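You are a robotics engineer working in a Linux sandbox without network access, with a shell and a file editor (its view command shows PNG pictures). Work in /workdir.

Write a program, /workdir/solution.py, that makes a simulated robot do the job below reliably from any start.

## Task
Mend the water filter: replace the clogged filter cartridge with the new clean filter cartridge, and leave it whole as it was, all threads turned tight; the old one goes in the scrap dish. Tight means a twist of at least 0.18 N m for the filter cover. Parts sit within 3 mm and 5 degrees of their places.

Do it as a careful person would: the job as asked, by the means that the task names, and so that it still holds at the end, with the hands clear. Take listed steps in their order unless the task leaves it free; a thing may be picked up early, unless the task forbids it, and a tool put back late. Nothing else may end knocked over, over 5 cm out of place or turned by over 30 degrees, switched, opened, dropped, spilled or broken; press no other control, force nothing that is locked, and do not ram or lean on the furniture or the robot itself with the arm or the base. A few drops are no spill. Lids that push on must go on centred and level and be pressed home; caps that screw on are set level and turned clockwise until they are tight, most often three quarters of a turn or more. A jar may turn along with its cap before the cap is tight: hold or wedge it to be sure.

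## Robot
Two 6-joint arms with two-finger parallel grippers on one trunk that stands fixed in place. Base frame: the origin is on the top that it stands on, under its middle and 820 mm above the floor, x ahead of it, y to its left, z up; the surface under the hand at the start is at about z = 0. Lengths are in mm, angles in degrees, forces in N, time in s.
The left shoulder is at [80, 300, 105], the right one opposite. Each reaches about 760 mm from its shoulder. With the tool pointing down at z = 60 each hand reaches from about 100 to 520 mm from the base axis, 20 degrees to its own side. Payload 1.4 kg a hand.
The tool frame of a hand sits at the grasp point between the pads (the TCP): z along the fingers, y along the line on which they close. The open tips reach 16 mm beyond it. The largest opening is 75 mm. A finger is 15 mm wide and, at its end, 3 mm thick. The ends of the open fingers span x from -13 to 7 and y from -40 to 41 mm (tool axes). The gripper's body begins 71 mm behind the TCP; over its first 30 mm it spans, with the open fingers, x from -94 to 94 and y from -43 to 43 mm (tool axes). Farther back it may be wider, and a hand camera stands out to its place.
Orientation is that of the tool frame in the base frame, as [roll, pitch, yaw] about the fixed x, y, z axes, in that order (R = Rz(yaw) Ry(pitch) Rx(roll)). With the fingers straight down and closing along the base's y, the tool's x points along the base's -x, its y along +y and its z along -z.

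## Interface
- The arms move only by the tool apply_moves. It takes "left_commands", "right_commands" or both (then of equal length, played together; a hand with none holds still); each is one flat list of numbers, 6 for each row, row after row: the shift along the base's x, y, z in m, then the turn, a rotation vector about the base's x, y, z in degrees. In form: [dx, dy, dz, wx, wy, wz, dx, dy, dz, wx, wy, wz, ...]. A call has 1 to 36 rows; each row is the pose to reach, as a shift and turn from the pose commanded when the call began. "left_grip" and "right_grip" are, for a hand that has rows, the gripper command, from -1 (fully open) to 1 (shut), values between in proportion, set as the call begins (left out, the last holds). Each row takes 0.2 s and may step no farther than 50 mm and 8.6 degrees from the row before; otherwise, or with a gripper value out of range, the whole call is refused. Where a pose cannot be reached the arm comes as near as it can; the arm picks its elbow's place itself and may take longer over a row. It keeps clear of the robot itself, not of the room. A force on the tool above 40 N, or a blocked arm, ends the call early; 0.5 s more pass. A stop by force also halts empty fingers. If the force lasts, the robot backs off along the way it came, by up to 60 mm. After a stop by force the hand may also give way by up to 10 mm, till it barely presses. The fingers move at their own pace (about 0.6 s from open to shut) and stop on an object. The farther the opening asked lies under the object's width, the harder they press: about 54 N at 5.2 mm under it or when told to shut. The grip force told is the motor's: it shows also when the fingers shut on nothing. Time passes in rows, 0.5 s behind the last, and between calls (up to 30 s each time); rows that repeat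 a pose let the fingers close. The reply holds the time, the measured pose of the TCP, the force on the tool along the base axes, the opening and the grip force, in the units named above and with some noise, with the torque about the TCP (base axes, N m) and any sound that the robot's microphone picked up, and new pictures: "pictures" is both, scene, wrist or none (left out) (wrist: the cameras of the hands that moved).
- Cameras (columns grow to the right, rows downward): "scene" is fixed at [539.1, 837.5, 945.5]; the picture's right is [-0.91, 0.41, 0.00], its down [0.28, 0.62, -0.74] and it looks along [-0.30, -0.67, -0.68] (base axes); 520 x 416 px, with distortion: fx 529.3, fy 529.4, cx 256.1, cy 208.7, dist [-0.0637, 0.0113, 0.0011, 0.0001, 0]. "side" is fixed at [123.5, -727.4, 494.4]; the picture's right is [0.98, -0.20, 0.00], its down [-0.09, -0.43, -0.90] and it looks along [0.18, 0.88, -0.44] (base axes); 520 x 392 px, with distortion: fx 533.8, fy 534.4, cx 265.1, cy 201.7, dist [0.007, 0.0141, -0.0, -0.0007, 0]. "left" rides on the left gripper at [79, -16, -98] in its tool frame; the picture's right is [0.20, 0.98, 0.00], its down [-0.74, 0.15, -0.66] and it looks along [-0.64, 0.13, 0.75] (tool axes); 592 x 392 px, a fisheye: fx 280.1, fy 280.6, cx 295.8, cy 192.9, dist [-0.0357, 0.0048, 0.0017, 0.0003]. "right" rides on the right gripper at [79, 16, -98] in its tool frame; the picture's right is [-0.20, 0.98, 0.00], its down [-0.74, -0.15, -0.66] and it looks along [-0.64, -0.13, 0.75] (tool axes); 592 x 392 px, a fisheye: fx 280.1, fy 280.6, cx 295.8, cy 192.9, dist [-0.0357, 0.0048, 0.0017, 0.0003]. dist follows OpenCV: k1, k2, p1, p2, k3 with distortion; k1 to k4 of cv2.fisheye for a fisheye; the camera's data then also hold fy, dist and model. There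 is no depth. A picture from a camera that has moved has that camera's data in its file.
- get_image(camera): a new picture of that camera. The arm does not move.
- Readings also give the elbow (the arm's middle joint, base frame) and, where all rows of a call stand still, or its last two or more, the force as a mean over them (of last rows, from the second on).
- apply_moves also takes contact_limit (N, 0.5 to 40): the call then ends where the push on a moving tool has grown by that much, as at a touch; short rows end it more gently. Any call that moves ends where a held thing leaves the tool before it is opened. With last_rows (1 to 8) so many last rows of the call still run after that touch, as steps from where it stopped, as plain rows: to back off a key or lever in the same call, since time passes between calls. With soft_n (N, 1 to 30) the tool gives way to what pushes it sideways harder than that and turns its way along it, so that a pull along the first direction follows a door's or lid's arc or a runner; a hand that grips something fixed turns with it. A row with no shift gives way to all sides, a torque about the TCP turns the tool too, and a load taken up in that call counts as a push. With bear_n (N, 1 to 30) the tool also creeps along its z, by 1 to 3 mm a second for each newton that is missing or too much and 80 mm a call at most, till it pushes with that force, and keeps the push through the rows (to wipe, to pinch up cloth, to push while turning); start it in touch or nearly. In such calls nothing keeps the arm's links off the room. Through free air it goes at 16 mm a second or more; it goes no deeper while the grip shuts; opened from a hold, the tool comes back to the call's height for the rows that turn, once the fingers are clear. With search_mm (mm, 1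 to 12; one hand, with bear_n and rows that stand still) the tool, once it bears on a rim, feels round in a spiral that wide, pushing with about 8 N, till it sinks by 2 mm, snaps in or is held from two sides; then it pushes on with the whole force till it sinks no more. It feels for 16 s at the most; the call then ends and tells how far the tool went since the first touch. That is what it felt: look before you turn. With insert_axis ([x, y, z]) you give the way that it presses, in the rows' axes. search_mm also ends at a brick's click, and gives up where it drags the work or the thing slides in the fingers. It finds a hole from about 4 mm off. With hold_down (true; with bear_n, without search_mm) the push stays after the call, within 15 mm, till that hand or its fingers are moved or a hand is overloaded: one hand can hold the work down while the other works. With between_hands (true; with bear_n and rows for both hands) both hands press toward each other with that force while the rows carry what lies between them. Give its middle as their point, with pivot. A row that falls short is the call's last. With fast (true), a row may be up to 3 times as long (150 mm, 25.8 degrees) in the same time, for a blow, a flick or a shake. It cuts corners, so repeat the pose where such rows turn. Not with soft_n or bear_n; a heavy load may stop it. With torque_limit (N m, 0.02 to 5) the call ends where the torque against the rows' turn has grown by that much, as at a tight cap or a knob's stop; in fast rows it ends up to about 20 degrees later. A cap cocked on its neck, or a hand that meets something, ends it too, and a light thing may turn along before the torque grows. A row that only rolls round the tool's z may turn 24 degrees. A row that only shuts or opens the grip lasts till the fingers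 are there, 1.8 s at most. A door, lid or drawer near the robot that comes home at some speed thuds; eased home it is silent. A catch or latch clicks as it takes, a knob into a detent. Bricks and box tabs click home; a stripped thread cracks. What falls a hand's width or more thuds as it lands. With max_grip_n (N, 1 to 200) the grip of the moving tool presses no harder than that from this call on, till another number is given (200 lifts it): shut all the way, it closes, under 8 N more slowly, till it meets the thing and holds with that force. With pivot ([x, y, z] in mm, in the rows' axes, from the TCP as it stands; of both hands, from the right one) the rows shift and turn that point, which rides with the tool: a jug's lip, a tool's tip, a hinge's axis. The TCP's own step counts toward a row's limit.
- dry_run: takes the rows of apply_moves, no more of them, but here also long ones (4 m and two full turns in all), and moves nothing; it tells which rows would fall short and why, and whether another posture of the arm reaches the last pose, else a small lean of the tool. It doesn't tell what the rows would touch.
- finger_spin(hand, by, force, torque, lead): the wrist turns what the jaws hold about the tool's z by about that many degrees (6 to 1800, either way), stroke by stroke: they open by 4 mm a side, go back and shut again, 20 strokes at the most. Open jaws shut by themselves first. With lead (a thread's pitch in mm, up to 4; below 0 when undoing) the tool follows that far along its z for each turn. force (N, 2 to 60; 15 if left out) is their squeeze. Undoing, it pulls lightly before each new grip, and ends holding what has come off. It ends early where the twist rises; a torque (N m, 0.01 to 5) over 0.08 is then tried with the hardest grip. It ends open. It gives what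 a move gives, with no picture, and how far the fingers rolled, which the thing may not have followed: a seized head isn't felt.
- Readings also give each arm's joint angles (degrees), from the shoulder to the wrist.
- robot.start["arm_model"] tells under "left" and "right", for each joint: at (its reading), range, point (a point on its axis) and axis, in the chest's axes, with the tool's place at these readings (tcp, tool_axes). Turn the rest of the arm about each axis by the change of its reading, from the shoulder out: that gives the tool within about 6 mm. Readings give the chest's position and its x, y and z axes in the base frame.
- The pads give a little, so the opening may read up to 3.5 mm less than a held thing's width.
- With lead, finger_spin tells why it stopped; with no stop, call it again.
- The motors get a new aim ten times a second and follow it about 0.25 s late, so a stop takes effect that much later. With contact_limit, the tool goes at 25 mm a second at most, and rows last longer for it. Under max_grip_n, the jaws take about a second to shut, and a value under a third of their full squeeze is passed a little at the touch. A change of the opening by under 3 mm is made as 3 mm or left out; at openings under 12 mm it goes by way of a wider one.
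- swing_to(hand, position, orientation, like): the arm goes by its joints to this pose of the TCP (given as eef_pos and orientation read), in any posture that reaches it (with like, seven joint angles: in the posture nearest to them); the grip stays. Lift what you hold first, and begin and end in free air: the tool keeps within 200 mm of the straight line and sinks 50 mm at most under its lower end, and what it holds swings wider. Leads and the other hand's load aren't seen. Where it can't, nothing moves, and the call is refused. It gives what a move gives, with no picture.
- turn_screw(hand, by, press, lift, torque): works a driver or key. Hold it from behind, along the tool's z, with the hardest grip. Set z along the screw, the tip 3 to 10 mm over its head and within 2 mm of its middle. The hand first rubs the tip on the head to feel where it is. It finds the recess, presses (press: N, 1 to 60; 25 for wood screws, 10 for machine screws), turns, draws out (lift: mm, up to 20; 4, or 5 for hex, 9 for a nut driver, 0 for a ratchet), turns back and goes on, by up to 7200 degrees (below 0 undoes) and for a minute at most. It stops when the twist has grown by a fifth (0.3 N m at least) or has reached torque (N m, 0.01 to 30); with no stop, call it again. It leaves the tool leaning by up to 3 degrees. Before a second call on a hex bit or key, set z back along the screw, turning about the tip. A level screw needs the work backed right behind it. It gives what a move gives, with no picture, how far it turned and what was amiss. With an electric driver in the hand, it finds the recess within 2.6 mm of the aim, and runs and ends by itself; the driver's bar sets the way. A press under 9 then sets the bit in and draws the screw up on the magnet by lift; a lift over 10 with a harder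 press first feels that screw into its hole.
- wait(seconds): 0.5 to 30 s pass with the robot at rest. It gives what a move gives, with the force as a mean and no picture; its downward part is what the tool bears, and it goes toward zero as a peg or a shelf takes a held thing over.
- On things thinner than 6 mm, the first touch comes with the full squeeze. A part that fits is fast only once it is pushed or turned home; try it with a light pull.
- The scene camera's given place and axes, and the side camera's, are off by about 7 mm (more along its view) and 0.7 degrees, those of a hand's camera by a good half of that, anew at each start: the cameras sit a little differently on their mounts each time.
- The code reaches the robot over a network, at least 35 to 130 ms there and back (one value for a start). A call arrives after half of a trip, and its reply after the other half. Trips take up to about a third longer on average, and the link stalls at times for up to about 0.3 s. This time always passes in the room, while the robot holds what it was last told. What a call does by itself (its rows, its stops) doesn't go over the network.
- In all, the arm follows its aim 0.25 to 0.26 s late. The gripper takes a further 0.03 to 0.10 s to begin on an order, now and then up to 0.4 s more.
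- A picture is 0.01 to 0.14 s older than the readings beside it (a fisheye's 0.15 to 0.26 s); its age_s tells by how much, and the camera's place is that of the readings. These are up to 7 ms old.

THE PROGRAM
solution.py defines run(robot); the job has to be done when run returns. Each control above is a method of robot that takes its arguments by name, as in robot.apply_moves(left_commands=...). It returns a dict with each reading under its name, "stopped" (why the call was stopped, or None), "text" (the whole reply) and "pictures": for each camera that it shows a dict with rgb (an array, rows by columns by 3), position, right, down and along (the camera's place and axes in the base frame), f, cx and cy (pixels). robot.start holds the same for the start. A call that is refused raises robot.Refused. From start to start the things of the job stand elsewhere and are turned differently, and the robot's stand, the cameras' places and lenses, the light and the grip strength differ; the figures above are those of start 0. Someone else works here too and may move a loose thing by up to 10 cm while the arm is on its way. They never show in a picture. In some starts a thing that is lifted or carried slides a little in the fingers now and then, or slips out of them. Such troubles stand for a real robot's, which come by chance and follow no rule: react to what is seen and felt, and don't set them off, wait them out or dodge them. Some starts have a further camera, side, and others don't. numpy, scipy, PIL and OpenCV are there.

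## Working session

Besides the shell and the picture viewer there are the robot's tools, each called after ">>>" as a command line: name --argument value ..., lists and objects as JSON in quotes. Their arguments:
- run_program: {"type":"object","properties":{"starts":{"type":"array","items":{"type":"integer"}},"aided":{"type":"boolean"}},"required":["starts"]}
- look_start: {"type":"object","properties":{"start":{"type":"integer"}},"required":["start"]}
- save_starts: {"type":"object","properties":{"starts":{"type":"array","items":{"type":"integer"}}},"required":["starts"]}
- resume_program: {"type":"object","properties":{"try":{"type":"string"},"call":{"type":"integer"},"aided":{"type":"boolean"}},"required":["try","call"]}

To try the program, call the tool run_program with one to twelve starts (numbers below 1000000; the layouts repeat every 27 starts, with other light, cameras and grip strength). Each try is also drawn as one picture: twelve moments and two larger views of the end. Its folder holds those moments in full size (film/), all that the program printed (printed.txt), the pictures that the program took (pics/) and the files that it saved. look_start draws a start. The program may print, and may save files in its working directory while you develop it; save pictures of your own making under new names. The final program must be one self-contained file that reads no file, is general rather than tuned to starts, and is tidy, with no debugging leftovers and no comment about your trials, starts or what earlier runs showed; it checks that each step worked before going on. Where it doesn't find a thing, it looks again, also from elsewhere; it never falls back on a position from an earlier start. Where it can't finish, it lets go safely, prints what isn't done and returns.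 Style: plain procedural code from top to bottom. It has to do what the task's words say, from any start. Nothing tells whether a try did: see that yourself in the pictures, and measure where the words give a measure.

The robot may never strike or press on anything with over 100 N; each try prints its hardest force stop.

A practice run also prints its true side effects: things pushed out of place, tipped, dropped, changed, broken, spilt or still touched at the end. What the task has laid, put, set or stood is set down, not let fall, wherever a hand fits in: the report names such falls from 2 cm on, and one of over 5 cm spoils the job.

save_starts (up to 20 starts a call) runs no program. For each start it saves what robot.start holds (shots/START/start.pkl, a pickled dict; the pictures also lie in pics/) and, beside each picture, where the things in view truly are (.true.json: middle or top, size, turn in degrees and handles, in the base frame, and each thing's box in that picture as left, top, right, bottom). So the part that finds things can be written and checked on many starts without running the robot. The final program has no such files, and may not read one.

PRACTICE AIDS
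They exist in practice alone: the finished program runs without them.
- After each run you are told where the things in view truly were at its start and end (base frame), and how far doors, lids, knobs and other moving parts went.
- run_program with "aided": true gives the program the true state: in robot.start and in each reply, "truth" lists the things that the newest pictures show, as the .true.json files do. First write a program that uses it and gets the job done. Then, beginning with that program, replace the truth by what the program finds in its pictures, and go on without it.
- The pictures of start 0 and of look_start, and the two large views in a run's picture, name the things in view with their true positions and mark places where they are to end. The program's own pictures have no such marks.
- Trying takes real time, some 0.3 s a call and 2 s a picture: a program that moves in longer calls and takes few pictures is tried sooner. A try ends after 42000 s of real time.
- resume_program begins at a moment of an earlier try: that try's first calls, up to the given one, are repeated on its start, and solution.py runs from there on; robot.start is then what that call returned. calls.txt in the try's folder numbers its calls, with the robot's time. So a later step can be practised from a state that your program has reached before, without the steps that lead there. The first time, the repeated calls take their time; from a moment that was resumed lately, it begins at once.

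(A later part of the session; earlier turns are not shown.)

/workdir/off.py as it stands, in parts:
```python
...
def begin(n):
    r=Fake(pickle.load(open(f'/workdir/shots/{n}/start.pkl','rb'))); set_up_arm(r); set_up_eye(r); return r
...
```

```bash
cd /workdir && cat src/6_*.py
```

```text
# ---------------------------------------------------------------- planning around the things on the board

def yaw_of(hand):
    return np.degrees(np.arctan2(-hand[0, 1], hand[1, 1]))


def held_pose():
    return tool_now() @ WORK["in hand"]


def held_height():
    return lowest(WORK["held"], held_pose())


def standing(without=None):
    """All that stands on the board, as rows of x, y, radius and top."""
    things = [(0, 0, HOUSING_RADIUS, HOUSING_TOP), *PEGS]
    things += [(x * (BLOCK[0] - 6), y * (BLOCK[1] - 6), 7, BLOCK[2]) for x, y, _ in grid(1, 1, 0, 0.25)]
    if "dish" in WORK:
        wall = [step[:2] for step in grid(1, 1, 0, 0.125) if np.abs(step).max() == 1]
        things += [(*WORK["dish"] + step * (DISH_HALF - 3), 5, DISH_TOP) for step in wall]
    for name, pose in WORK["at"].items():
        for radius, along in PARTS[name]["shape"] if name not in (without, WORK["held"]) else ():
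            x, y, z = carry_points(pose, (0, 0, along))
            things.append((x, y, radius, z + radius * norm(pose[:2, 2])))
    return np.array(things, float)


def clear_height():
    return max(standing()[:, 3].max(), MAT_Z + PARTS["cover"]["height"]) + 25


def whereabouts(name):
    pose = WORK["at"][name]
    x, y, z = pose[:3, 3]
    if lean_of(pose) > 5:
        return "astray"
    if np.hypot(x, y) < 3.5 and abs(z - PARTS[name]["seat"]) < PARTS[name]["play"]:
        return "filter"
    if abs(z - ground(x, y)) > 3 or np.hypot(x, y) < PARTS[name]["radius"] + 60:
        return "astray"
    return {MAT_Z: "mat", DISH_FLOOR: "dish"}.get(ground(x, y), "astray")


def opening(name):
    return min(2 * PARTS[name]["radius"] + 14, FULL_GAP)


def room_for(hand, name):
    """How far the hand, open for a part, stays from the ground and from all but what is right under the tool."""
    gap = opening(name)
    chains = finger_outlines(gap) + [[(-94, y, -71), (100, y, -71)] for y in (-43, -15, 15, 43)]
    points = carry_points(hand, np.vstack([strokes(chain, 5)[0] for chain in chains]))
    tips = carry_points(hand, [(x, y, TIP) for x in (-5, 7) for y in (-gap / 2, gap / 2)])
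    body = carry_points(hand, [(x, y, -71) for x in (-94, 100) for y in (-43, 43)])
    for y in np.linspace(-gap / 2 - 20, gap / 2 + 20, 7):
        sweep = strokes([(-5, np.clip(y, -gap / 2, gap / 2), TIP), (-94, y, -55)], 5)[0]
        points = np.vstack([points, carry_points(hand, sweep)])
    things = standing(name)
    things = things[(norm(things[:, :2] - hand[:2, 3], axis=1) > 12) & (things[:, 3] > tips[:, 2].min())]
    apart = norm(points[:, None, :2] - things[:, :2], axis=2) - things[:, 2]
    room = np.maximum(apart, points[:, None, 2] - things[:, 3]).min(initial=body[:, 2].min() - MAT_Z - 10)
    sunk = min(ground(*tips.mean(axis=0)[:2]), MAT_Z) - tips[:, 2].min()
    return min(room, -sunk) if sunk > 1 else room


def best_hand(hands, name, rise):
    """The first of these poses that the arm reaches, also higher by rise, with room around it. Else the roomiest.

    Gives the pose and its room."""
    best = (None, -np.inf)
    for hand in hands:
        room = room_for(hand, name)
        if room > best[1] + 1 and within_reach(hand) and within_reach(shift(z=rise) @ hand):
            best = hand, room
            if room > ROOM:
                break
    return best


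def hover(name, hand):
    """The pose above this one at which the open fingers are off a part."""
    up = np.cross(hand[:3, 1], np.cross([0, 0, 1], hand[:3, 1]))
    return shift(*up * max(PARTS[name]["height"] - PARTS[name]["tips"] + 8, 22)) @ hand


def grasp_pose(name, pose, yaw, pitch):
    """The hand's pose on a part. Yaw and pitch are those that it would have if the part stood upright."""
    part, lean = PARTS[name], np.radians(abs(pitch))
    height = part["tips"] + part["depth"] / 2 * np.cos(lean) + 7 * np.sin(lean)
    tilt = np.cross([0, 0, 1], pose[:3, 2])
    frame = shift(*pose[:3, 3]) @ turn(*tilt * lean_of(pose) / norm(tilt)) if lean_of(pose) > 5 else shift(*pose[:3, 3])
    return frame @ hand_pose((0, 0, height), yaw, pitch) @ shift(z=part["depth"] / 2 - TIP)


def slanting_grasps(name, pose):
    """Grasps for a part that leans, the best first: across its lean, and with little pitch now and once it stands."""
    heading, found = np.degrees(np.arctan2(pose[1, 2], pose[0, 2])), []
    for yaw in heading + np.arange(0, 360, 15):
        for pitch in range(-180, 180, 4):
            hand = grasp_pose(name, pose, yaw, pitch)
            lean, skew = 180 - lean_of(hand), abs(hand[2, 1])
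            swing = abs(wrap(yaw_of(hand) - outward(pose[:3, 3])))
            if lean < MOST_PITCH and skew < 0.4 and swing < 120:
                found.append((hand, max(abs(pitch), lean) + 100 * skew + 0.05 * swing))
    return [hand for hand, _ in sorted(found, key=merit_of)]


def plan_grasp(name):
    pose, pitches = WORK["at"][name], range(PARTS[name]["pitch"], MOST_PITCH, 6)
    hands = (grasp_pose(name, pose, outward(pose[:3, 3]) + yaw, pitch) for pitch in pitches for yaw in YAW_CHOICES)
    grasp, room = best_hand(slanting_grasps(name, pose) if lean_of(pose) > 5 else hands, name, 25)
    if room < -4:
        raise Trouble(f"the {name} is out of reach")
    return grasp


def held_pitch():
    """The pitch that the hand would have if the held part stood upright."""
    return np.degrees(np.arctan2(-WORK["in hand"][0, 2], -WORK["in hand"][2, 2]))


def release_lean():
    """The lean at which the held part is put down: none, one that it rights itself from, or else on its side."""
    part = PARTS[WORK["held"]]
    lean = max(abs(held_pitch()) - part["slant"], 0)
    return lean if lean < part["rocks"] else 90


def best_release(place, rise):
    """The hand's pose that puts the held part down at a place, and its room.

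    One that is laid on its side gets its top turned towards the arm as far as may be, ready for a better grip."""
    name, side = WORK["held"], np.sign(held_pitch())
    stance = turn(y=side * release_lean()) @ shift(z=-PARTS[name]["length"] / 2)
    hand = shift(z=-lowest(name, stance)) @ stance @ turn(z=-yaw_of(inv(WORK["in hand"]))) @ inv(WORK["in hand"])
    yaws = YAW_CHOICES[::-1] if side * release_lean() == 90 else YAW_CHOICES
    return best_hand((shift(*place) @ turn(z=outward(place) + yaw) @ hand for yaw in yaws), name, rise)


def plan_release(place):
    for rise in (15, 0):
        hand, _ = best_release(place, rise)
        if hand is not None:
            return hand
    raise Trouble(f"the {WORK['held']} cannot be brought to its place")


def spot_on_mat():
    """A place on the mat for the held part: clear of everything, within reach, and near its usual one."""
    part, things = PARTS[WORK["held"]], standing()
    size = part["radius"] + part["length"] / 2 * np.sin(np.radians(release_lean()))
    edge = size + 12
    spots = np.mgrid[MAT[0] + edge:MAT[1] - edge:10, MAT[2] + edge:MAT[3] - edge:10].reshape(2, -1).T
    apart = norm(spots[:, None] - things[:, :2], axis=2) - things[:, 2] - size
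    lack = np.maximum(15 + 0.4 * (things[:, 3] - MAT_Z) - apart, 0).max(axis=1)
    order = np.argsort(0.3 * norm(spots - part["aside"], axis=1) + lack)
    for room in (ROOM - 1, ROOM / 2, 0):
        for spot in spots[order][apart[order].min(axis=1) > room]:
            if ground(*spot) == MAT_Z and best_release((*spot, MAT_Z), 25)[1] > room:
                return np.r_[spot, MAT_Z]
    raise Trouble(f"there is no room for the {WORK['held']}")


def spot_in_dish():
    """The place for the held part that is nearest to the dish's middle and within reach."""
    steps = grid(24, 24, 0, 6)
    for step in steps[np.argsort(norm(steps, axis=1))]:
        place = np.r_[WORK["dish"], DISH_FLOOR] + step
        if best_release(place, 25)[1] > 0:
            return place
    raise Trouble("the dish is out of reach")


def travel(robot, pose):
    """Take the empty hand to a pose by way of a height that clears everything on the board."""
    here, height = tool_now(), clear_height() + TIP
    if norm((here - pose)[:2, 3]) > 15 or norm(rotation_vector(inv(here) @ pose)) > 35:
        for end in (here, pose):
            if end[2, 3] < height - 3:
                glide(robot, shift(z=height - end[2, 3]) @ end)
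    glide(robot, pose)


def look_from(robot, x, y, swing=0):
    travel(robot, hand_pose((x, y, 170), outward((x, y)) + swing, 12))
    return look(robot)


def look_at(robot, point, swing):
    """Look down on a point with the hand turned by swing from its easiest direction."""
    x, y, _ = point - carry_points(turn(z=outward(point) + swing), (45, 0, 0))
    return look_from(robot, x, y, swing)


# ---------------------------------------------------------------- keeping track of the parts

def review(view):
    """Note where the dish and the loose parts stand now, as far as they show."""
    spot_dish(view)
    for name in PARTS:
        known = WORK["at"].get(name)
        if name != WORK["held"] and (known is None or known[2, 3] < BLOCK[2]):
            pose = spot_standing(view, name, (MAT_Z,))
            if pose is not None and (known is None or norm((pose - known)[:2, 3]) > 10):
                say("NOTE review", name, pose[:3, 3])
                WORK["at"][name] = pose


def spot(view, name):
    """Seek a part where it was last, on the filter, and wherever else it may stand upright. Gives its pose or None."""
    guesses, last = [(shift(z=PARTS[name]["seat"]), 2.0)], WORK["at"].get(name)
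    if last is not None and whereabouts(name) == "astray":
        pose, merit = spot_around(view, name, last)
        if merit > 0 and (lean_of(pose) > 7 or pose[2, 3] > ground(*pose[:2, 3]) + 4):
            return pose
    if last is not None and last[2, 3] < BLOCK[2] + 4:
        guesses.insert(0, (shift(*last[:2, 3], ground(*last[:2, 3])), 0.0))
    for guess, rise in guesses:
        pose, merit = spot_at(view, name, guess, rise)
        if merit > 0:
            return pose
    return spot_standing(view, name, (MAT_Z, DISH_FLOOR, BLOCK[2]))


def search(robot, name):
    """Look over the board for a part that may have fallen anywhere, and then closely at each likely place.

    Gives its likeliest pose or None."""
    part, views, best = PARTS[name], [], (None, 0.0)
    set_gap(robot, FULL_GAP)
    for station in STATIONS:
        views.append(look_from(robot, *station))
        pose = spot_standing(views[-1], name, (MAT_Z, DISH_FLOOR))
        if pose is not None and spot_at(look_at(robot, pose[:3, 3], 0), name, pose)[1] > 0:
            return pose
    places = changed_places(views, name)
    was_near = name in WORK["at"] and norm(WORK["at"][name][:2, 3]) < 2 * HOUSING_RADIUS
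    places.insert(0 if was_near else 2, (0, 0, (part["seat"] + part["entry"] + part["length"]) / 2))
    for place in places:
        views = [look_at(robot, place, swing) for swing in (60, -60, 0)]
        found = spot_fallen(views, name, place)
        say("NOTE seeking", name, np.array(place), round(found[1], 2), middle_of(name, found[0])[:3, 3].round(), round(lean_of(found[0])))
        best = max(best, found, key=merit_of)
        if best[1] > 0.1:
            break
    return best[0]


def find_part(robot, name):
    """Look for a part from where the hand is, then from higher up, then from other places."""
    pose = spot(look(robot), name)
    if pose is None:
        pose = spot(look_from(robot, *tool_now()[:2, 3]), name)
    if pose is None:
        pose = search(robot, name)
    if pose is None:
        raise Trouble(f"the {name} is not to be found")
    WORK["at"][name] = pose


def fit_in_hand(view, pose, spread):
    """Fit the held part, with the spread along the hand's level axes. The rubber gasket is squashed by the grip."""
    name, hand = WORK["held"], tool_now()
    width = min(1.0, (ARM["gap"] + 0.9) / 2 / PARTS[name]["radius"]) if name == "gasket" else 1.0
    squash = hand @ np.diag([1, width, 1, 1]) @ inv(hand)
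    pose, merit = fit_part(view, name, squash @ pose, spread, shift(*hand[:3, 3]) @ turn(z=yaw_of(hand)))
    pose = inv(squash) @ pose
    return shift(*pose[:3, 3]) @ turn(*rotation_vector(pose)), merit


def note_grip(robot, name):
    """See where a part that has just been gripped sits between the fingers."""
    seat = inv(tool_now()) @ WORK["at"][name]
    WORK.update({"held": name, "in hand": shift(y=-seat[1, 3]) @ seat})
    view = look(robot)
    pose, merit = fit_in_hand(view, held_pose(), [1.5, 0.7, 0, 0, 0, 3 * (name == "cover")])
    say("gripped", name, ARM["gap"], (inv(tool_now()) @ pose)[:3, 3], round(merit, 2))
    if merit > 0:
        WORK["in hand"] = inv(tool_now()) @ pose
    WORK["as gripped"] = WORK["in hand"]


def check_hold(robot):
    """See where the held part sits between the fingers, since it may have slid or swung. Gives the view."""
    view, name = look(robot), WORK["held"]
    hand, depth, spin = tool_now(), PARTS[name]["depth"], 2 * (name == "cover")
    gripped, pivot = hand @ WORK["as gripped"], hand @ shift(z=TIP - depth / 2)
    steps = carry_points(turn(z=yaw_of(hand)) @ shift(z=-0.15 * depth), grid(min(6, depth), 0, depth / 2, 0.8))
    guesses = guesses_for([view], name, [pivot @ turn(y=by) @ inv(pivot) @ gripped for by in range(-15, 16, 3)], steps)
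    pose, merit = fit_in_hand(view, gripped, [1, 0.3, min(1.5, 0.2 * depth), 0, 1, spin])
    slid = max((fit_in_hand(view, guess, [1.5, 0.5, 2, 0.7 * spin, 2, 2 * spin]) for guess in guesses), key=merit_of)
    say("hold", WORK["held"], (inv(hand) @ pose)[:3, 3], round(merit, 2), (inv(hand) @ slid[0])[:3, 3], round(slid[1], 2), round(lean_of(inv(pose) @ slid[0]), 1))
    if slid[1] > max(merit + 0.15, 0):
        say("NOTE slid", WORK["held"], (slid[0] - held_pose())[:3, 3], round(lean_of(inv(held_pose()) @ slid[0]), 1), round(merit, 2), round(slid[1], 2))
        pose, merit = slid
        WORK["as gripped"] = inv(hand) @ pose
    if merit > 0:
        WORK["in hand"] = inv(hand) @ pose
    return view


# ---------------------------------------------------------------- handling the parts

def pick_up(robot, name):
    part = PARTS[name]
    for attempt in range(8):
        travel(robot, hover(name, plan_grasp(name)))
        set_gap(robot, opening(name))
        expected = WORK["at"][name]
        find_part(robot, name)
        if norm((WORK["at"][name] - expected)[:3, 3]) > 12:
            continue
        grasp = plan_grasp(name)
        miss = inv(tool_now()) @ hover(name, grasp)
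        if norm(rotation_vector(miss)) > 20 and attempt < 3:
            continue
        if norm((tool_now() - hover(name, grasp))[:2, 3]) > 2.5 or norm(rotation_vector(miss)) > 8:
            travel(robot, hover(name, grasp))
        move(robot, shift(z=1.5) @ grasp, step=6)
        if norm((tool_now() - grasp)[:3, 3]) < 9:
            trim(robot, (0, 0, TIP), carry_points(grasp, (0, 0, TIP)), 1.3, 0.15 * part["depth"])
            set_gap(robot, 0, part["force"])
            if -6 < ARM["gap"] - 2 * part["radius"] < 3:
                note_grip(robot, name)
                return
        say("NOTE no grip", name, ARM["gap"], (tool_now() - grasp)[:3, 3])
        set_gap(robot, opening(name))
        move(robot, hover(name, grasp))
    raise Trouble(f"the {name} could not be gripped")


def lift(robot):
    """Raise the held part straight up till it clears everything."""
    for _ in range(3):
        if held_height() < clear_height() - 7:
            move(robot, shift(z=clear_height() - held_height()) @ tool_now())
            review(check_hold(robot))


def carry_over(robot, place):
    glide(robot, shift(z=clear_height() - place[2]) @ plan_release(place))
    review(check_hold(robot))


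def let_go(robot):
    name = WORK["held"]
    say("release", held_pose()[:3, 3], ARM["reply"]["right_contact_force"])
    WORK["held"] = None
    set_gap(robot, opening(name))
    if tool_now()[2, 3] < clear_height() + TIP:
        move(robot, hover(name, tool_now()), step=8)


def lower_onto(robot, level):
    """Let the held part down till it rests at a level. Tells whether it got there."""
    for _ in range(3):
        sink(robot, held_height() - level + 4.5)
        if abs(held_height() - level) > 2.5:
            say("NOTE rests off", held_pose()[:3, 3], level)
            check_hold(robot)
        if held_height() < level + 2:
            return True
    return False


def stand_down(robot, choose_spot):
    """Stand the held part at the spot that choose_spot gives, once two looks on the way down leave that choice as it is."""
    for tries_left in range(3, -1, -1):
        lift(robot)
        place = choose_spot()
        carry_over(robot, place)
        if norm(choose_spot() - place) < 15 or not tries_left:
            move(robot, shift(z=25) @ plan_release(place))
            review(check_hold(robot))
            if norm(choose_spot() - place) < 15:
                break
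    move(robot, shift(z=4) @ plan_release(place), step=5)
    lower_onto(robot, place[2])
    WORK["at"][WORK["held"]] = held_pose() if release_lean() == 90 else shift(*held_pose()[:2, 3], place[2])


def line_up(robot, place):
    """Hold the part so, a little above a place, that the shoulder alone will bring it there."""
    for attempt in range(6):
        joints = joints_for(plan_release(place))
        above = tool_pose(joints - shoulder_turn(joints, 7))
        goal = carry_points(above, WORK["in hand"][:3, 3])
        miss = held_pose()[:3, 3] - goal
        say("miss", miss, lean_of(inv(above) @ tool_now()))
        if norm(miss) > 8 or lean_of(inv(above) @ tool_now()) > 2:
            move(robot, above, step=8)
        elif attempt and norm(miss[:2]) < 0.9 and abs(miss[2]) < 3:
            return
        else:
            trim(robot, WORK["in hand"][:3, 3], goal, 0.45, 2.0)
        check_hold(robot)


def set_into_filter(robot):
    """Line the held part up on the filter's axis and let it down to its seat. Tells whether it got there."""
    name = WORK["held"]
    seat, entry = PARTS[name]["seat"], PARTS[name]["entry"]
    axis = WORK["at"]["new cartridge"][:2, 3] if entry > HOUSING_TOP else np.zeros(2)
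    carry_over(robot, (*axis, entry))
    for offset in ((0, 0), (0, 0), (1.2, 0), (-1.2, 0), (0, 1.2), (0, -1.2)):
        line_up(robot, (*axis + offset, entry - 2))
        sink(robot, min(held_pose()[2, 3] - seat + 4, 18))
        say("sunk to", held_pose()[:3, 3], ARM["reply"]["right_contact_force"])
        if held_pose()[2, 3] > seat + 2:
            check_hold(robot)
        if held_pose()[2, 3] < entry - 3:
            if held_pose()[2, 3] > seat + 10:
                move(robot, shift(z=3) @ plan_release((*axis + offset, seat)), step=4, free=False)
            if held_pose()[2, 3] < seat + 1 or lower_onto(robot, seat):
                WORK["at"][name] = shift(*axis, seat)
                return True
        say("NOTE not in", name, held_pose()[:3, 3])
        move(robot, shift(z=entry + 6 - held_pose()[2, 3]) @ tool_now(), step=4, free=False)
    return False


def transfer(robot, name, goal):
    """Take a part to the mat, the dish or the filter, and take it up again till it has been set there and is seen so.

    A part that needed an unusual grip is first stood on the mat, and only from there does one go into the filter."""
    for _ in range(10):
        slipped = False
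        try:
            pick_up(robot, name)
            lift(robot)
            awkward = abs(held_pitch() - PARTS[name]["pitch"]) > 28 or release_lean() > 0
            if goal == "mat" or awkward or (goal == "filter" and whereabouts(name) != "mat"):
                stand_down(robot, spot_on_mat)
            elif goal == "dish":
                stand_down(robot, spot_in_dish)
            elif not set_into_filter(robot):
                stand_down(robot, spot_on_mat)
        except Slipped:
            say("SLIPPED", name, held_pose()[:3, 3], ARM["gap"])
            print(f"The {name} slipped out of the fingers.")
            slipped = True
            if norm((held_pose() - WORK["at"][name])[:2, 3]) > 15:
                WORK["at"][name] = shift(*held_pose()[:2, 3], MAT_Z)
        let_go(robot)
        find_part(robot, name)
        say("MOVED", name, whereabouts(name), WORK["at"][name][:3, 3], round(lean_of(WORK["at"][name])))
        if whereabouts(name) == goal and not slipped:
            return
    raise Trouble(f"the {name} could not be brought to the {goal}")
```

```bash
cd /workdir && cat src/7_*.py; cat dev.py drill.py; cat build.sh final.py; cat off.py; cat sm.sh ds.sh rg.sh
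```

```text
# ---------------------------------------------------------------- the steps of the job

def park_left_arm(robot):
    robot.apply_moves(left_commands=np.outer(eased(12), [-0.09, 0.1, 0.09, 0, -22, 0]).ravel().tolist())


def survey(robot):
    """Find the board, the dish and the new cartridge, and learn the errors of arm and camera from several views."""
    move(robot, shift(z=40) @ tool_now())
    for point, yaw in (((220, -210, 190), 20), ((200, -60, 200), 40), ((270, -140, 185), 55)):
        move(robot, hand_pose(point, yaw, 12))
        if find_board(take_view(robot)):
            break
    else:
        raise Trouble("the filter's board is not to be found")
    for point, yaw in (((-50, -60, 175), 10), ((-50, -30, 175), 80), ((-30, -10, 170), 45)):
        move(robot, hand_pose(point, yaw, 12))
        view = look(robot)
        fit_fingers(view)
        review(view)
    say('calibrated', EYE['errors'][6:18])
    for station in STATIONS:
        view = look_from(robot, *station)
        review(view)
        WORK["before"].append(dict(rgb=view["rgb"], camera=view["camera"], at=dict(WORK["at"])))
    if "dish" not in WORK:
        raise Trouble("the scrap dish is not to be found")
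    if "new cartridge" not in WORK["at"]:
        find_part(robot, "new cartridge")


def cover_grasp(swing):
    """The hand's pose on the cover on the housing, turned by swing from its easiest direction."""
    return grasp_pose("cover", WORK["at"]["cover"], outward((0, 0)) + swing, PARTS["cover"]["pitch"])


def cover_height(robot):
    """Measure how high the cover sits on its thread. Gives None if it does not show well."""
    view, cover = look(robot), WORK["at"]["cover"]
    guess = guesses_for([view], "cover", [cover @ turn(z=yaw) for yaw in range(-30, 30, 5)], grid(4, 4, 0, 0.7))[0]
    pose, merit = fit_part(view, "cover", guess, [1.5, 1.5, 3, 1, 1, 4])
    say("cover", pose[:3, 3], rotation_vector(pose), round(merit, 2))
    if merit <= 0:
        return None
    WORK["at"]["cover"] = shift(z=np.clip(pose[2, 3], SHUT_Z, PARTS["cover"]["seat"]))
    return pose[2, 3]


def reach_round_cover(robot, swing):
    """Bring the open fingers round the cover to where a stroke begins. Gives the cover's height as measured."""
    set_gap(robot, FULL_GAP)
    if tool_now()[2, 3] > cover_grasp(swing)[2, 3] + 20:
        move(robot, hover("cover", cover_grasp(swing)))
        look(robot)
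    move(robot, cover_grasp(swing), step=22)
    return cover_height(robot)


def turn_cover(robot, by, **options):
    """Grip the cover and turn it by up to so many degrees, following the thread. Tells whether it went all the way."""
    grasp, height = cover_grasp(-by / 2), WORK["at"]["cover"][2, 3]
    set_gap(robot, 0)
    first = yaw_of(tool_now())
    rise = np.clip(height + THREAD_PITCH * by / 360, SHUT_Z, PARTS["cover"]["seat"]) - height - 2 * (by < 0)
    done = move(robot, shift(z=rise) @ turn(z=by) @ grasp, step=16, free=False, **options)
    turned = wrap(yaw_of(tool_now()) - first)
    say('stroke gap', ARM['gap'], 'turned', round(turned,1), ARM['reply']['right_torque'], ARM['reply']['right_contact_force'], tool_now()[:3,3])
    WORK["at"]["cover"] = shift(z=np.clip(height + THREAD_PITCH * turned / 360, SHUT_Z, PARTS["cover"]["seat"]))
    return done


def unscrew(robot):
    """Undo the cover till it stands at the thread's top and has stopped rising."""
    heights = []
    for _ in range(16):
        height = reach_round_cover(robot, -STROKE / 2)
        if height is not None:
            heights.append(height)
        if len(heights) > 2 and heights[-1] > PARTS["cover"]["seat"] - 1.5 and heights[-1] - heights[-3] < 1.5:
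            move(robot, hover("cover", tool_now()))
            return
        turn_cover(robot, STROKE)
    raise Trouble("the cover does not come loose")


def tighten(robot):
    """Turn the gripped cover on in small steps. Tells whether its twist rose well above the one asked for."""
    grasp, joints = tool_now(), ARM["joints"]
    for angle in range(3, 25, 3):
        joints = leaning_reach(turn(z=-angle) @ grasp, joints)
        send(robot, [joints] * 2)
        pause(robot)
        say("twist", angle, ARM["reply"]["right_torque"])
        if ARM["reply"]["right_torque"][2] > TIGHT_TWIST:
            return True
    return False


def screw_on(robot):
    """Turn the cover down its thread. Tells whether it ended tight and shut."""
    stops = 0
    for _ in range(14):
        reach_round_cover(robot, STROKE / 2)
        if turn_cover(robot, -STROKE, torque_limit=0.25):
            continue
        if WORK["at"]["cover"][2, 3] < SHUT_Z + 3 and tighten(robot):
            set_gap(robot, FULL_GAP)
            cover_height(robot)
            say("TIGHT", WORK["at"]["cover"][:3, 3])
            if WORK["at"]["cover"][2, 3] < SHUT_Z + 2:
                return True
        say("NOTE early stop", WORK["at"]["cover"][:3, 3])
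        stops += 1
        if stops > 3:
            break
    return False


def shut_filter(robot):
    for _ in range(2):
        transfer(robot, "cover", "filter")
        if screw_on(robot):
            return
        unscrew(robot)
    raise Trouble("the cover does not screw down")


def withdraw(robot):
    """Stand down whatever is still held, and take the hand up and away from the work."""
    try:
        if WORK["held"]:
            stand_down(robot, spot_on_mat)
    except (Trouble, Slipped, robot.Refused):
        print(f"The {WORK['held']} could not be stood on a free place.")
    WORK["held"] = None
    try:
        set_gap(robot, FULL_GAP)
        move(robot, shift(z=max(clear_height() + TIP + 10 - tool_now()[2, 3], 0)) @ tool_now(), step=8)
        move(robot, hand_pose(carry_points(inv(EYE["board"]), (250, -280, 200)), 10, 15))
    except (Trouble, robot.Refused):
        print("The hand could not be drawn all the way back.")


def run(robot):
    set_up_arm(robot)
    set_up_eye(robot)
    inside = {name: shift(z=PARTS[name]["seat"]) for name in ("old cartridge", "strainer", "gasket")}
    WORK.clear()
    WORK.update({"held": None, "in hand": np.eye(4), "at": dict(inside, cover=shift(z=SHUT_Z)), "before": []})
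    moves = [("cover", "mat"), ("gasket", "mat"), ("strainer", "mat"), ("old cartridge", "dish"),
             ("new cartridge", "filter"), ("strainer", "filter"), ("gasket", "filter")]
    try:
        park_left_arm(robot)
        survey(robot)
        unscrew(robot)
        while moves:
            transfer(robot, *moves[0])
            moves.pop(0)
        shut_filter(robot)
        print("Done: the new cartridge is in, the cover is tight, and the old cartridge is in the dish.")
    except (Trouble, robot.Refused) as trouble:
        undone = [f"{name} to the {goal}" for name, goal in moves] + ["cover screwed on tight"]
        print(f"Stopped: {trouble}. Not done: {', '.join(undone)}.")
    withdraw(robot)
import pickle, copy, sys, os
np.set_printoptions(precision=2,suppress=True,linewidth=170)
_take=take_view; _N=[0]; LOG=open('log.txt','w')
def say(*a):
    print(f"[{ARM['reply']['t']:.0f} c{_C[0]}]",*a,file=LOG); LOG.flush()
_C=[0]
def take_view(robot):
    g=robot.get_image(camera="right"); raw=g["pictures"]["right"]["rgb"]
    st=dict(png=cv2.imencode('.png',raw)[1],ARM={k:v for k,v in ARM.items() if k!='reply'},EYE={k:(v if k!='lens' else {a:b for a,b in v.items() if a!='rgb'}) for k,v in EYE.items()},truth=g.get('truth'),WORK={k:v for k,v in WORK.items() if k!='before'},call=_C[0])
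    pickle.dump(st,open(f'w{_N[0]:03d}.pkl','wb'))
    if len(WORK.get('before',[]))==len(STATIONS) and not os.path.exists('before.pkl'): pickle.dump(WORK['before'],open('before.pkl','wb'))
    t=[x for x in (g.get('truth') or []) if any(w in x['name'] for w in ('filter c','gasket','strainer','housing','scrap dish'))]
    B=inv(EYE['board']@twist(EYE['errors'][:6]))
    say('view',_N[0],'by',sys._getframe(3).f_code.co_name,'tool',tool_pose(ARM['joints'])[:3,3].round(1),'gap',ARM['gap'],*[f"{x['name'].replace('filter ','').replace(' cartridge','').replace('water ','')}:{[int(c) for c in x['centre']]}t{x.get('tilt')}" for x in t])
    _N[0]+=1
    return make_view(raw.astype(float))
class Spy:
    def __init__(s,r): s.r=r; s.start=r.start; s.Refused=r.Refused
    def __getattr__(s,n):
        f=getattr(s.r,n)
        def g(**k):
            _C[0]+=1; r=f(**k)
            for l in r['text'].split('\n'):
                if n!='get_image' and l.strip() and not l.startswith(('left_','right_','chest','t:','truth','picture','right joints allow')): say('TXT',n,l[:250])
            if r.get('stopped'): say('STOPPED',r['stopped'])
            return r
        return g
def _brief(x):
    if isinstance(x,np.ndarray) and x.shape==(4,4): return f"{x[:3,3].round(1)}r{rotation_vector(x).round(0)}"
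    if isinstance(x,tuple): return '('+' '.join(_brief(y) for y in x)+')'
    if isinstance(x,(float,np.floating)): return f'{x:.2f}'
    if isinstance(x,(dict,Spy)): return ''
    return str(x)
def _wrap(n,extra=None):
    f=globals().get(n)
    if f is None: return
    def g(*a,**k):
        r=f(*a,**k); say(n,*[_brief(x) for x in a if isinstance(x,str)],'->',_brief(r),*(extra(r) if extra else ())); return r
    globals()[n]=g
_wrap('spot'); _wrap('fit_fingers'); _wrap('spot_on_mat'); _wrap('spot_in_dish',lambda r:('dish',WORK['dish']))
_look=look
def look(robot):
    v=_look(robot)
    if not v['placed'] or v['share'][0]<50: say('BOARD',v['placed'],v['share'])
    return v
_run=run
def run(robot): _run(Spy(robot))
_follow=follow
def follow(robot,path,free=True,**o):
    q0=ARM['joints'].copy(); r=_follow(robot,path,free,**o); e=ARM['joints']-path[-1]
    say('  follow',len(path),'free' if free else 'PRESS','d',(path[-1]-q0).round(0),'e',e,'mm',(forward(ARM['joints'])-forward(path[-1]))[:3,3].round(1),'lag',ARM['lag']); return r
def restore(robot,f):
    d=pickle.load(open(f,'rb')); ARM.update(d['ARM']); EYE.update(d['EYE']); WORK.update(d['WORK']); WORK['before']=pickle.load(open(os.path.dirname(f)+'/before.pkl','rb')); ARM['reply']={'t':0}; take_readings(robot.wait(seconds=0.5))
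# practice only: topples the parts on purpose, then has the program fetch them
import os, random, re, traceback
_m=re.search(r'start(\d+)',os.getcwd()); _seed=int(_m.group(1)); _rng=random.Random(_seed)
def topple(robot,name):
    pick_up(robot,name); lift(robot)
    for _ in range(500):
        if PARTS[name]['neck']:
            p=np.array([_rng.uniform(-60,40),_rng.choice([_rng.uniform(90,170),_rng.uniform(-130,-90),_rng.uniform(-130,-90)]),MAT_Z+_rng.uniform(72,110)]); pitch=_rng.choice([48,-42]) if name!='old cartridge' else -15
        else:
            a=_rng.uniform(0,6.28); d=np.array([np.cos(a),np.sin(a)]); p=np.r_[d/np.abs(d).max()*(np.array(BLOCK[:2])+_rng.uniform(.1,.5)*PARTS[name]['radius']),125]; pitch=5
            if _rng.random()<0.4: p=np.r_[d*_rng.uniform(3,15),150]
        P=hand_pose(p,outward(p)+_rng.uniform(-100,100),pitch)
        if within_reach(P) and within_reach(shift(z=20)@P) and room_for(P,name)>(25 if PARTS[name]['neck'] else 0) and (not PARTS[name]['neck'] or (norm(standing()[:,:2]-(P@WORK['in hand'])[:2,3],axis=1)-standing()[:,2]).min()>40): break
    glide(robot,shift(z=max(0,tool_now()[2,3]-p[2]))@P); move(robot,P); say('CHAOS drop',name,held_pose()[:3,3],lean_of(held_pose())); WORK['at'][name]=shift(*held_pose()[:2,3],MAT_Z); let_go(robot); robot.wait(seconds=2)
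def drill(robot,name,k):
    for _ in range(k):
        try: topple(robot,name)
        except Slipped: say('SLIPPED in topple'); let_go(robot)
        find_part(robot,name); say('FOUND',name,WORK['at'][name][:3,3],round(lean_of(WORK['at'][name]))); transfer(robot,name,'mat')
def run(robot):
    robot=Spy(robot); set_up_arm(robot); set_up_eye(robot)
    inside = {name: shift(z=PARTS[name]["seat"]) for name in ("old cartridge", "strainer", "gasket")}
    WORK.clear(); WORK.update({"held": None, "in hand": np.eye(4), "at": dict(inside, cover=shift(z=SHUT_Z)), "before": []})
    park_left_arm(robot); survey(robot); unscrew(robot)
    for name,k in (('cover',3),('new cartridge',2),('gasket',2),('strainer',2),('old cartridge',2)):
        try: drill(robot,name,k)
        except Trouble as e:
            say('FAILED',name,repr(e),traceback.format_exc()[-900:]); withdraw(robot)
#!/bin/bash
# build.sh [extra files...]: concatenates the parts
cd /workdir; cat src/[0-9]_*.py "$@" > solution.py; python3 -m py_compile solution.py
# builds the stripped solution.py
import glob,re,subprocess
s=''.join(open(f).read() for f in sorted(glob.glob('/workdir/src/[0-9]_*.py')))
s='\n'.join(l for l in s.split('\n') if not re.match(r'\s*(say\(|view\["(debug|share|score)"\] =)',l))
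s=s.replace('''    return make_view(raw)


def make_view(raw):
''','')
s=s.replace('''    view["placed"] = fit_board(view, (8, 4, 2)) or fit_board(view, (24, 14, 8, 4, 2))
''','''    if not fit_board(view, (8, 4, 2)):
        fit_board(view, (24, 14, 8, 4, 2))
''')
s=re.sub(r'\n+(# -{20})',r'\n\n\n\1',s).rstrip()+'\n'
open('/workdir/solution.py','w').write(s); compile(s,'s','exec')
print(len(s.split('\n')),'lines; longest',max(map(len,s.split('\n'))))
print(subprocess.run('python3 -m pyflakes /workdir/solution.py',shell=True,capture_output=True,text=True).stdout)
assert 'say(' not in s
# offline helpers
import pickle,glob,sys,time,os,json
import numpy as np,cv2
for f in sorted(glob.glob('/workdir/src/[0-9]_*.py')): exec(compile(open(f).read(),f,'exec'))
np.set_printoptions(precision=2,suppress=True,linewidth=170)
class Fake:
    def __init__(s,start): s.start=start
def begin(n):
    r=Fake(pickle.load(open(f'/workdir/shots/{n}/start.pkl','rb'))); set_up_arm(r); set_up_eye(r); return r
def old_view(f):
    d=pickle.load(open(f,'rb')); take_readings(d['r']); return make_view(d['pic']['rgb'].astype(float))
def canvas(view,sc=2):
    return cv2.resize(np.clip(view['raw'],0,255).astype(np.uint8),None,fx=sc,fy=sc,interpolation=cv2.INTER_CUBIC)
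def dots(im,px,col,sc=2,r=1):
    for p in np.reshape(px,(-1,2)):
        if np.all(np.abs(p)<3000): cv2.circle(im,tuple(int(round(((v+.5)*sc-.5)*8)) for v in p),r*8,col,-1,cv2.LINE_AA,3)
def sheet(L,cols,name='v'):
    H=max(l.shape[0] for l in L); W=max(l.shape[1] for l in L)
    L=[np.pad(l,((0,H-l.shape[0]),(0,W-l.shape[1]),(0,0))) for l in L]
    while len(L)%cols: L.append(L[0]*0)
    cv2.imwrite(f'/workdir/tmp/{name}.png',np.vstack([np.hstack(L[i:i+cols]) for i in range(0,len(L),cols)])[...,::-1])
def load(f):
    d=pickle.load(open(f,'rb')); ARM.clear(); ARM.update(d['ARM']); EYE.clear(); EYE.update(d['EYE'])
    if d.get('WORK') is not None and 'WORK' in globals(): WORK.clear(); WORK.update(d['WORK'])
    v=make_view(cv2.imdecode(d['png'],1).astype(float)); v['truth']=d['truth']; return v
def seen(f):
    v=load(f); v['placed']=fit_board(v,(8,4,2)) or fit_board(v,(24,14,8,4,2)); return v
def crop(v,name,pose,sc=3,half=55,txt=''):
    im=canvas(v,sc); o=part_outline(name,pose,v['camera'])[0]; px=to_pixels(v['camera'],carry_points(pose,o)); dots(im,px,(0,255,0),sc)
    c=((px.max(0)+px.min(0))/2*sc).astype(int); h=int(half*sc); im=np.pad(im,((2*h,2*h),(2*h,2*h),(0,0)))[c[1]+h:c[1]+3*h,c[0]+h:c[0]+3*h].copy()
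    cv2.putText(im,txt,(2,14),0,0.5,(255,0,255),1); return im
TN={'filter cover':'cover','clean filter cartridge':'new cartridge','clogged filter cartridge':'old cartridge','mesh strainer':'strainer','filter gasket':'gasket'}
def true_board(run):
    A={}
    for f in sorted(glob.glob(run+'/w*.pkl'))[:4]:
        for x in pickle.load(open(f,'rb'))['truth'] or []: A[x['name']]=np.array(x.get('centre',[0,0,0]),float)
    c,d=A['filter cover'],A['scrap dish']
    return shift(*c[:2])@turn(z=np.degrees(np.arctan2(*(d-c)[1::-1])-np.arctan2(272.1,-43)))
def truths(v,B):
    return {TN[x['name']]:(carry_points(inv(B),x['centre']),x) for x in v['truth'] or [] if x['name'] in TN}
#!/bin/bash
# sm.sh run-number: one summary per start
for d in $(ls -d runs/$1_start* | sort -t t -k3 -n); do echo "== $d $(tail -1 $d/calls.txt | cut -d' ' -f1-3)"; grep -E "SLIPPED|TIGHT|TXT|BOARD False|NOTE" $d/log.txt | grep -v "left joints allow\|torque grew\|^\[1[0-9] c.*review new" | cut -c1-${2:-170}; grep -v "^$\|^Done" $d/printed.txt | tail -3 | cut -c1-200; done
#!/bin/bash
for d in runs/$1_start*; do echo "== $d"; python3 - $d <<'P'
import sys,re
key={'cover':'cover','gasket':'gasket','strainer':'strainer','old cartridge':'clogged','new cartridge':'clean'}; T={}
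for l in open(sys.argv[1]+'/log.txt'):
    if '] view' in l:
        for n,k in key.items():
            m=re.search(k+r':(\[[^]]*\]t\w+)',l)
            if m: T[n]=m[1]
    elif re.search('CHAOS|MOVED|FOUND|FAILED|SLIPPED|no grip|STOPPED|rests off|not in|TIGHT|seeking',l) and 'torque' not in l:
        n=[n for n in key if n in l and re.search('MOVED|FOUND|FAILED|no grip',l)]
        print(re.sub(r' +',' ',re.sub(r'(\d\.\d\d)\d+',r'\1',l.strip()))[:100].replace('NOTE ',''),*['TRUE '+T.get(x,'?') for x in n[:1]])
P
done
#!/bin/bash
# rg.sh dir from to [width]: log lines of these calls
awk -v a=$2 -v b=$3 '{ if (match($0,/ c[0-9]+\]/)) { c=substr($0,RSTART+2,RLENGTH-3)+0; if (c>=a && c<=b) print } }' runs/$1/log.txt | sed 's/ lag \[.*//' | cut -c1-${4:-200}
```

```bash
cd /workdir && grep -n "TXT" runs/033_start42/log.txt | grep -v "left joints allow\|torque grew" | head -12 | cut -c1-330; grep -n "TXT" runs/033_start43/log.txt | grep -v "left joints allow\|torque grew" | head -5 | cut -c1-330; ./ds.sh 033 | head -60
```

```text
135:[449 c198] TXT apply_moves right hand out of reach, approached as far as the arm can: row 5 (row 5: the arm would meet the other arm; short by 11.0 mm and 3.0 degrees)
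139:[452 c201] TXT apply_moves right hand out of reach, approached as far as the arm can: row 1 (row 1: the arm would meet the other arm; short by 10.0 mm and 3.0 degrees)
147:[483 c207] TXT apply_moves right hand out of reach, approached as far as the arm can: row 17 (row 17: the arm would meet the robot's body; short by 4.0 mm and 6.0 degrees)
491:[1292 c624] TXT apply_moves right hand out of reach, approached as far as the arm can: row 8 (row 8: the arm would meet the other arm; short by 9.0 mm and 3.0 degrees)
495:[1296 c627] TXT apply_moves right hand out of reach, approached as far as the arm can: row 1 (row 1: the arm would meet the other arm; short by 11.0 mm and 4.0 degrees)
573:[1457 c718] TXT apply_moves right hand out of reach, approached as far as the arm can: row 12 (row 12: the arm would meet the other arm; short by 5.0 mm and 2.0 degrees)
589:[1501 c736] TXT apply_moves right hand out of reach, approached as far as the arm can: row 1 (row 1: the arm would meet the other arm; short by 8.0 mm and 4.0 degrees)
593:[1504 c739] TXT apply_moves right hand out of reach, approached as far as the arm can: row 1 (row 1: the arm would meet the other arm; short by 13.0 mm and 4.0 degrees)
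610:[1550 c757] TXT apply_moves right hand out of reach, approached as far as the arm can: row 4 (row 4: the arm would meet the robot's body; short by 5.0 mm and 6.0 degrees)
626:[1566 c764] TXT apply_moves right hand out of reach, approached as far as the arm can: row 1 (row 1: the arm would meet the robot's body; short by 13.0 mm and 2.0 degrees)
628:[1568 c766] TXT apply_moves right hand out of reach, approached as far as the arm can: row 1 (row 1: the arm would meet the robot's body; short by 11.0 mm and 2.0 degrees)
630:[1570 c768] TXT apply_moves right hand out of reach, approached as far as the arm can: row 1 (row 1: the arm would meet the robot's body; short by 11.0 mm and 2.0 degrees)
311:[887 c412] TXT apply_moves heard: thud
846:[2045 c1058] TXT apply_moves heard: thud
== runs/033_start42
[277 c138] CHAOS drop cover [ 33.02 102.44 68.82] 36.88
[340 c176] seeking cover [-191. 194. 44.] -1.0 [-184. 174. 39.] 114
[380 c185] seeking cover [-173. 125. 44.] -0.01 [-179. 157. 44.] 52
[419 c194] seeking cover [ 0. 0. 91.] -0.14 [-14. -12. 76.] 127
[454 c203] seeking cover [-203. 245. 44.] -1.0 [-214. 237. 43.] 58
[491 c212] seeking cover [-224. 137. 44.] -1.0 [-186. 157. 44.] 50
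[529 c221] seeking cover [-143. 170. 44.] -1.0 [-162. 181. 39.] 113
[529 c221] FAILED cover Trouble('the cover is not to be found') Traceback (most recent call last): TRUE [122, 120, 35]t123
find_part(robot,name); say('FOUND',name,WORK['at'][name][:3,3],round(lean_of(WORK['at'][name]))); tr
[607 c256] CHAOS drop new cartridge [ 5.47 -91.81 53.07] 42.47
[670 c296] seeking new cartridge [-194. 203. 33.] -1.69 [-195. 187. 35.] 128
[700 c305] seeking new cartridge [-164. 122. 33.] -1.0 [-188. 149. 46.] 165
[733 c314] seeking new cartridge [ 0. 0. 77.] -1.17 [-9. 1. 74.] 159
[762 c323] seeking new cartridge [ -41. -100. 33.] 0.3 [ -48. -107. 33.] 89
[762 c323] FOUND new cartridge [-23.87 -88.64 33. ] 89 TRUE [267, -152, 33]t90
[838 c365] MOVED new cartridge mat [ 37.71 -119.53 12. ] 1 TRUE [360, -156, 50]t0
[875 c390] CHAOS drop new cartridge [ 53.85 -99.57 68.15] 42.36
[936 c428] seeking new cartridge [-191. 200. 33.] -1.0 [-181. 183. 35.] 127
[964 c437] seeking new cartridge [-164. 125. 33.] -1.69 [-171. 154. 49.] 129
[994 c446] seeking new cartridge [ 0. 0. 77.] -1.21 [-3. -1. 63.] 161
[1022 c455] seeking new cartridge [ 13. -154. 33.] 0.28 [ 25. -144. 33.] 90
[1022 c455] FOUND new cartridge [ 42.26 -119.39 33. ] 90 TRUE [343, -187, 33]t90
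[1086 c493] MOVED new cartridge astray [ 44.48 -94.83 32.99] 89 TRUE [332, -149, 33]t90
[1135 c527] rests off [ 38.03 -122.86 9.99] 12.0
[1141 c533] MOVED new cartridge mat [ 41.35 -125.09 12. ] 0 TRUE [362, -161, 50]t0
[1184 c564] CHAOS drop gasket [ 39.81 -15.94 97.46] 3.47
[1241 c602] seeking gasket [ 0. 0. 105.] -2.57 [ -6. -3. 102.] 60
[1263 c611] seeking gasket [-197. 212. 17.] -2.55 [-193. 213. 33.] 47
[1283 c620] seeking gasket [-167. 131. 17.] -2.57 [-177. 164. 32.] 57
[1298 c629] seeking gasket [-197. 245. 17.] -2.6 [-210. 215. 27.] 59
[1317 c638] seeking gasket [-164. 203. 17.] -2.57 [-177. 173. 25.] 73
[1337 c647] seeking gasket [-170. 164. 17.] -2.57 [-187. 174. 36.] 53
[1337 c647] FAILED gasket Trouble('the gasket is not to be found') Traceback (most recent call last) TRUE [358, -53, 23]t48
find_part(robot,name); say('FOUND',name,WORK['at'][name][:3,3],round(lean_of(WORK['at'][name]))); tr
[1382 c674] CHAOS drop strainer [ 48.02 -9.49 106.65] 0.40
[1443 c714] seeking strainer [ 0. 0. 102.5] -0.6 [ 7. -25. 97.] 27
[1465 c723] seeking strainer [-194. 218. 21.] -0.22 [-179. 190. 42.] 50
[1489 c732] seeking strainer [-167. 137. 21.] -0.21 [-178. 170. 34.] 72
[1506 c741] seeking strainer [-197. 260. 21.] -0.47 [-200. 220. 18.] 43
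[1529 c750] seeking strainer [-164. 188. 21.] -0.26 [-173. 169. 40.] 42
[1552 c759] seeking strainer [-206. 152. 21.] -0.13 [-191. 180. 37.] 45
[1552 c759] FAILED strainer Trouble('the strainer is not to be found') Traceback (most recent call l TRUE [431, -21, 5]t0
find_part(robot,name); say('FOUND',name,WORK['at'][name][:3,3],round(lean_of(WORK['at'][name]))); tr
[1599 c799] no grip old cartridge 56.1 [-243.39 139.62 70.46] TRUE [313, -39, 68]t0
[1616 c816] no grip old cartridge 56.1 [-243.57 139.76 70.63] TRUE [313, -39, 68]t0
[1633 c833] no grip old cartridge 56.1 [-243.59 139.97 70.75] TRUE [313, -39, 68]t0
[1649 c850] no grip old cartridge 56.1 [-243.76 139.97 70.91] TRUE [313, -39, 68]t0
[1666 c867] no grip old cartridge 56.1 [-243.55 140.03 70.83] TRUE [313, -39, 68]t0
[1670 c871] FAILED old cartridge Trouble('the old cartridge could not be gripped') Traceback (most r TRUE [313, -39, 68]t0
== runs/033_start43
[267 c138] CHAOS drop cover [ 4.83 165.61 41.01] 37.76
[333 c178] seeking cover [-131. 200. 44.] -1.0 [-111. 185. 52.] 122
[372 c187] seeking cover [-131. 146. 44.] 0.29 [-130. 166. 48.] 179
[372 c187] FOUND cover [-130.34 166. 78.21] 179 TRUE [194, 82, 39]t180
[466 c228] seeking cover [-131. 200. 44.] -1.0 [-126. 164. 49.] 175
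[504 c237] seeking cover [-131. 146. 44.] 0.26 [-128. 159. 49.] 176
[589 c278] seeking cover [-131. 203. 44.] -0.04 [-113. 197. 40.] 121
[628 c287] seeking cover [-131. 149. 44.] 0.31 [-130. 164. 49.] 177
[714 c326] seeking cover [-131. 203. 44.] -0.03 [-120. 196. 41.] 124
```

```bash
cd /workdir; python3 - <<'P'
from off import *
r=begin(0)
print(r.start['arm_model']['right'])
print(r.start['arm_model']['left'])
print(r.start['text'][:1500])
P
```

```text
Run 019 start 0: whole pipeline worked. Cover torque rises 0.053 Nm/deg (0.04 per commanded deg), no strip up to 1.74 Nm.
{'at': [0.64, 25.95, 0.0, 73.8, 81.38, 89.14, 0.85], 'range': [[-148.0, 173.0], [-88.0, 118.0], [0.0, 0.0], [2.0, 175.0], [-88.0, 88.0], [2.0, 178.0], [-118.0, 118.0]], 'point': [[60.0, -300.0, -40.9], [80.0, -299.8, 0.0], [80.0, -299.8, 0.0], [195.5, -298.5, 237.4], [447.1, -295.7, 255.1], [485.1, -295.3, 180.3], [445.0, -295.2, 145.8]], 'axis': [[0.0, 0.0, 1.0], [-0.0111, 0.9999, 0.0], [0.0, 0.0, 0.0], [-0.0111, 0.9999, 0.0], [-0.0111, 0.9999, 0.0], [-0.9997, -0.0111, 0.0196], [-0.0197, 0.0148, -0.9997]], 'slides': [False, False, False, False, False, False, False], 'tcp': [398.4, -293.1, 15.7], 'tool_axes': [[-0.9998, 0.0037, 0.0198], [0.004, 0.9999, 0.0148], [-0.0197, 0.0148, -0.9997]]}
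{'at': [0.73, 25.07, 0.01, 76.85, 78.45, 89.3, 1.02], 'range': [[-148.0, 173.0], [-88.0, 118.0], [0.0, 0.0], [2.0, 175.0], [-88.0, 88.0], [2.0, 178.0], [-118.0, 118.0]], 'point': [[60.0, 300.0, -40.9], [80.0, 299.7, 0.0], [80.0, 299.7, 0.0], [191.9, 298.3, 239.2], [444.0, 295.1, 247.2], [483.0, 294.6, 173.0], [443.2, 294.7, 137.9]], 'axis': [[0.0, 0.0, -1.0], [0.0128, 0.9999, 0.0], [0.0, 0.0, 0.0], [0.0128, 0.9999, 0.0], [0.0128, 0.9999, 0.0], [0.9999, -0.0128, -0.0066], [0.0068, 0.0122, 0.9999]], 'slides': [False, False, False, False, False, False, False], 'tcp': [398.3, 292.9, 7.2], 'tool_axes': [[-1.0, -0.005, 0.0068], [-0.0051, 0.9999, -0.0121], [-0.0068, -0.0122, -0.9999]]}
t: 0.0
left_eef_pos: [398.4, 292.9, 112.2]
left_orientation: [-179.3, -0.4, -179.7]
left_contact_force: [-1.1, 0.6, -0.1]
left_torque: [0.01, 0.0, 0.0]
left_finger_gap: 75.0
left_finger_force: 0.0
left_joint angles: [0.7, 25.1, 0.0, 76.9, 78.5, 89.3, 1.0]
left_elbow: [192.1, 298.0, 344.1]
right_eef_pos: [398.5, -293.0, 120.6]
right_orientation: [179.2, -1.1, 179.8]
right_contact_force: [-0.2, 1.2, 0.4]
right_torque: [0.02, 0.02, -0.02]
right_finger_gap: 75.0
right_finger_force: 0.1
right_joint angles: [0.6, 25.9, 0.0, 73.8, 81.4, 89.1, 0.9]
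right_elbow: [194.8, -298.0, 342.1]
chest position: [0.1, 0.1, 105.0]
chest axes: [[1.0, 0.0, 0.0], [0.0, 1.0, 0.0], [0.0, 0.0, 1.0]]
```

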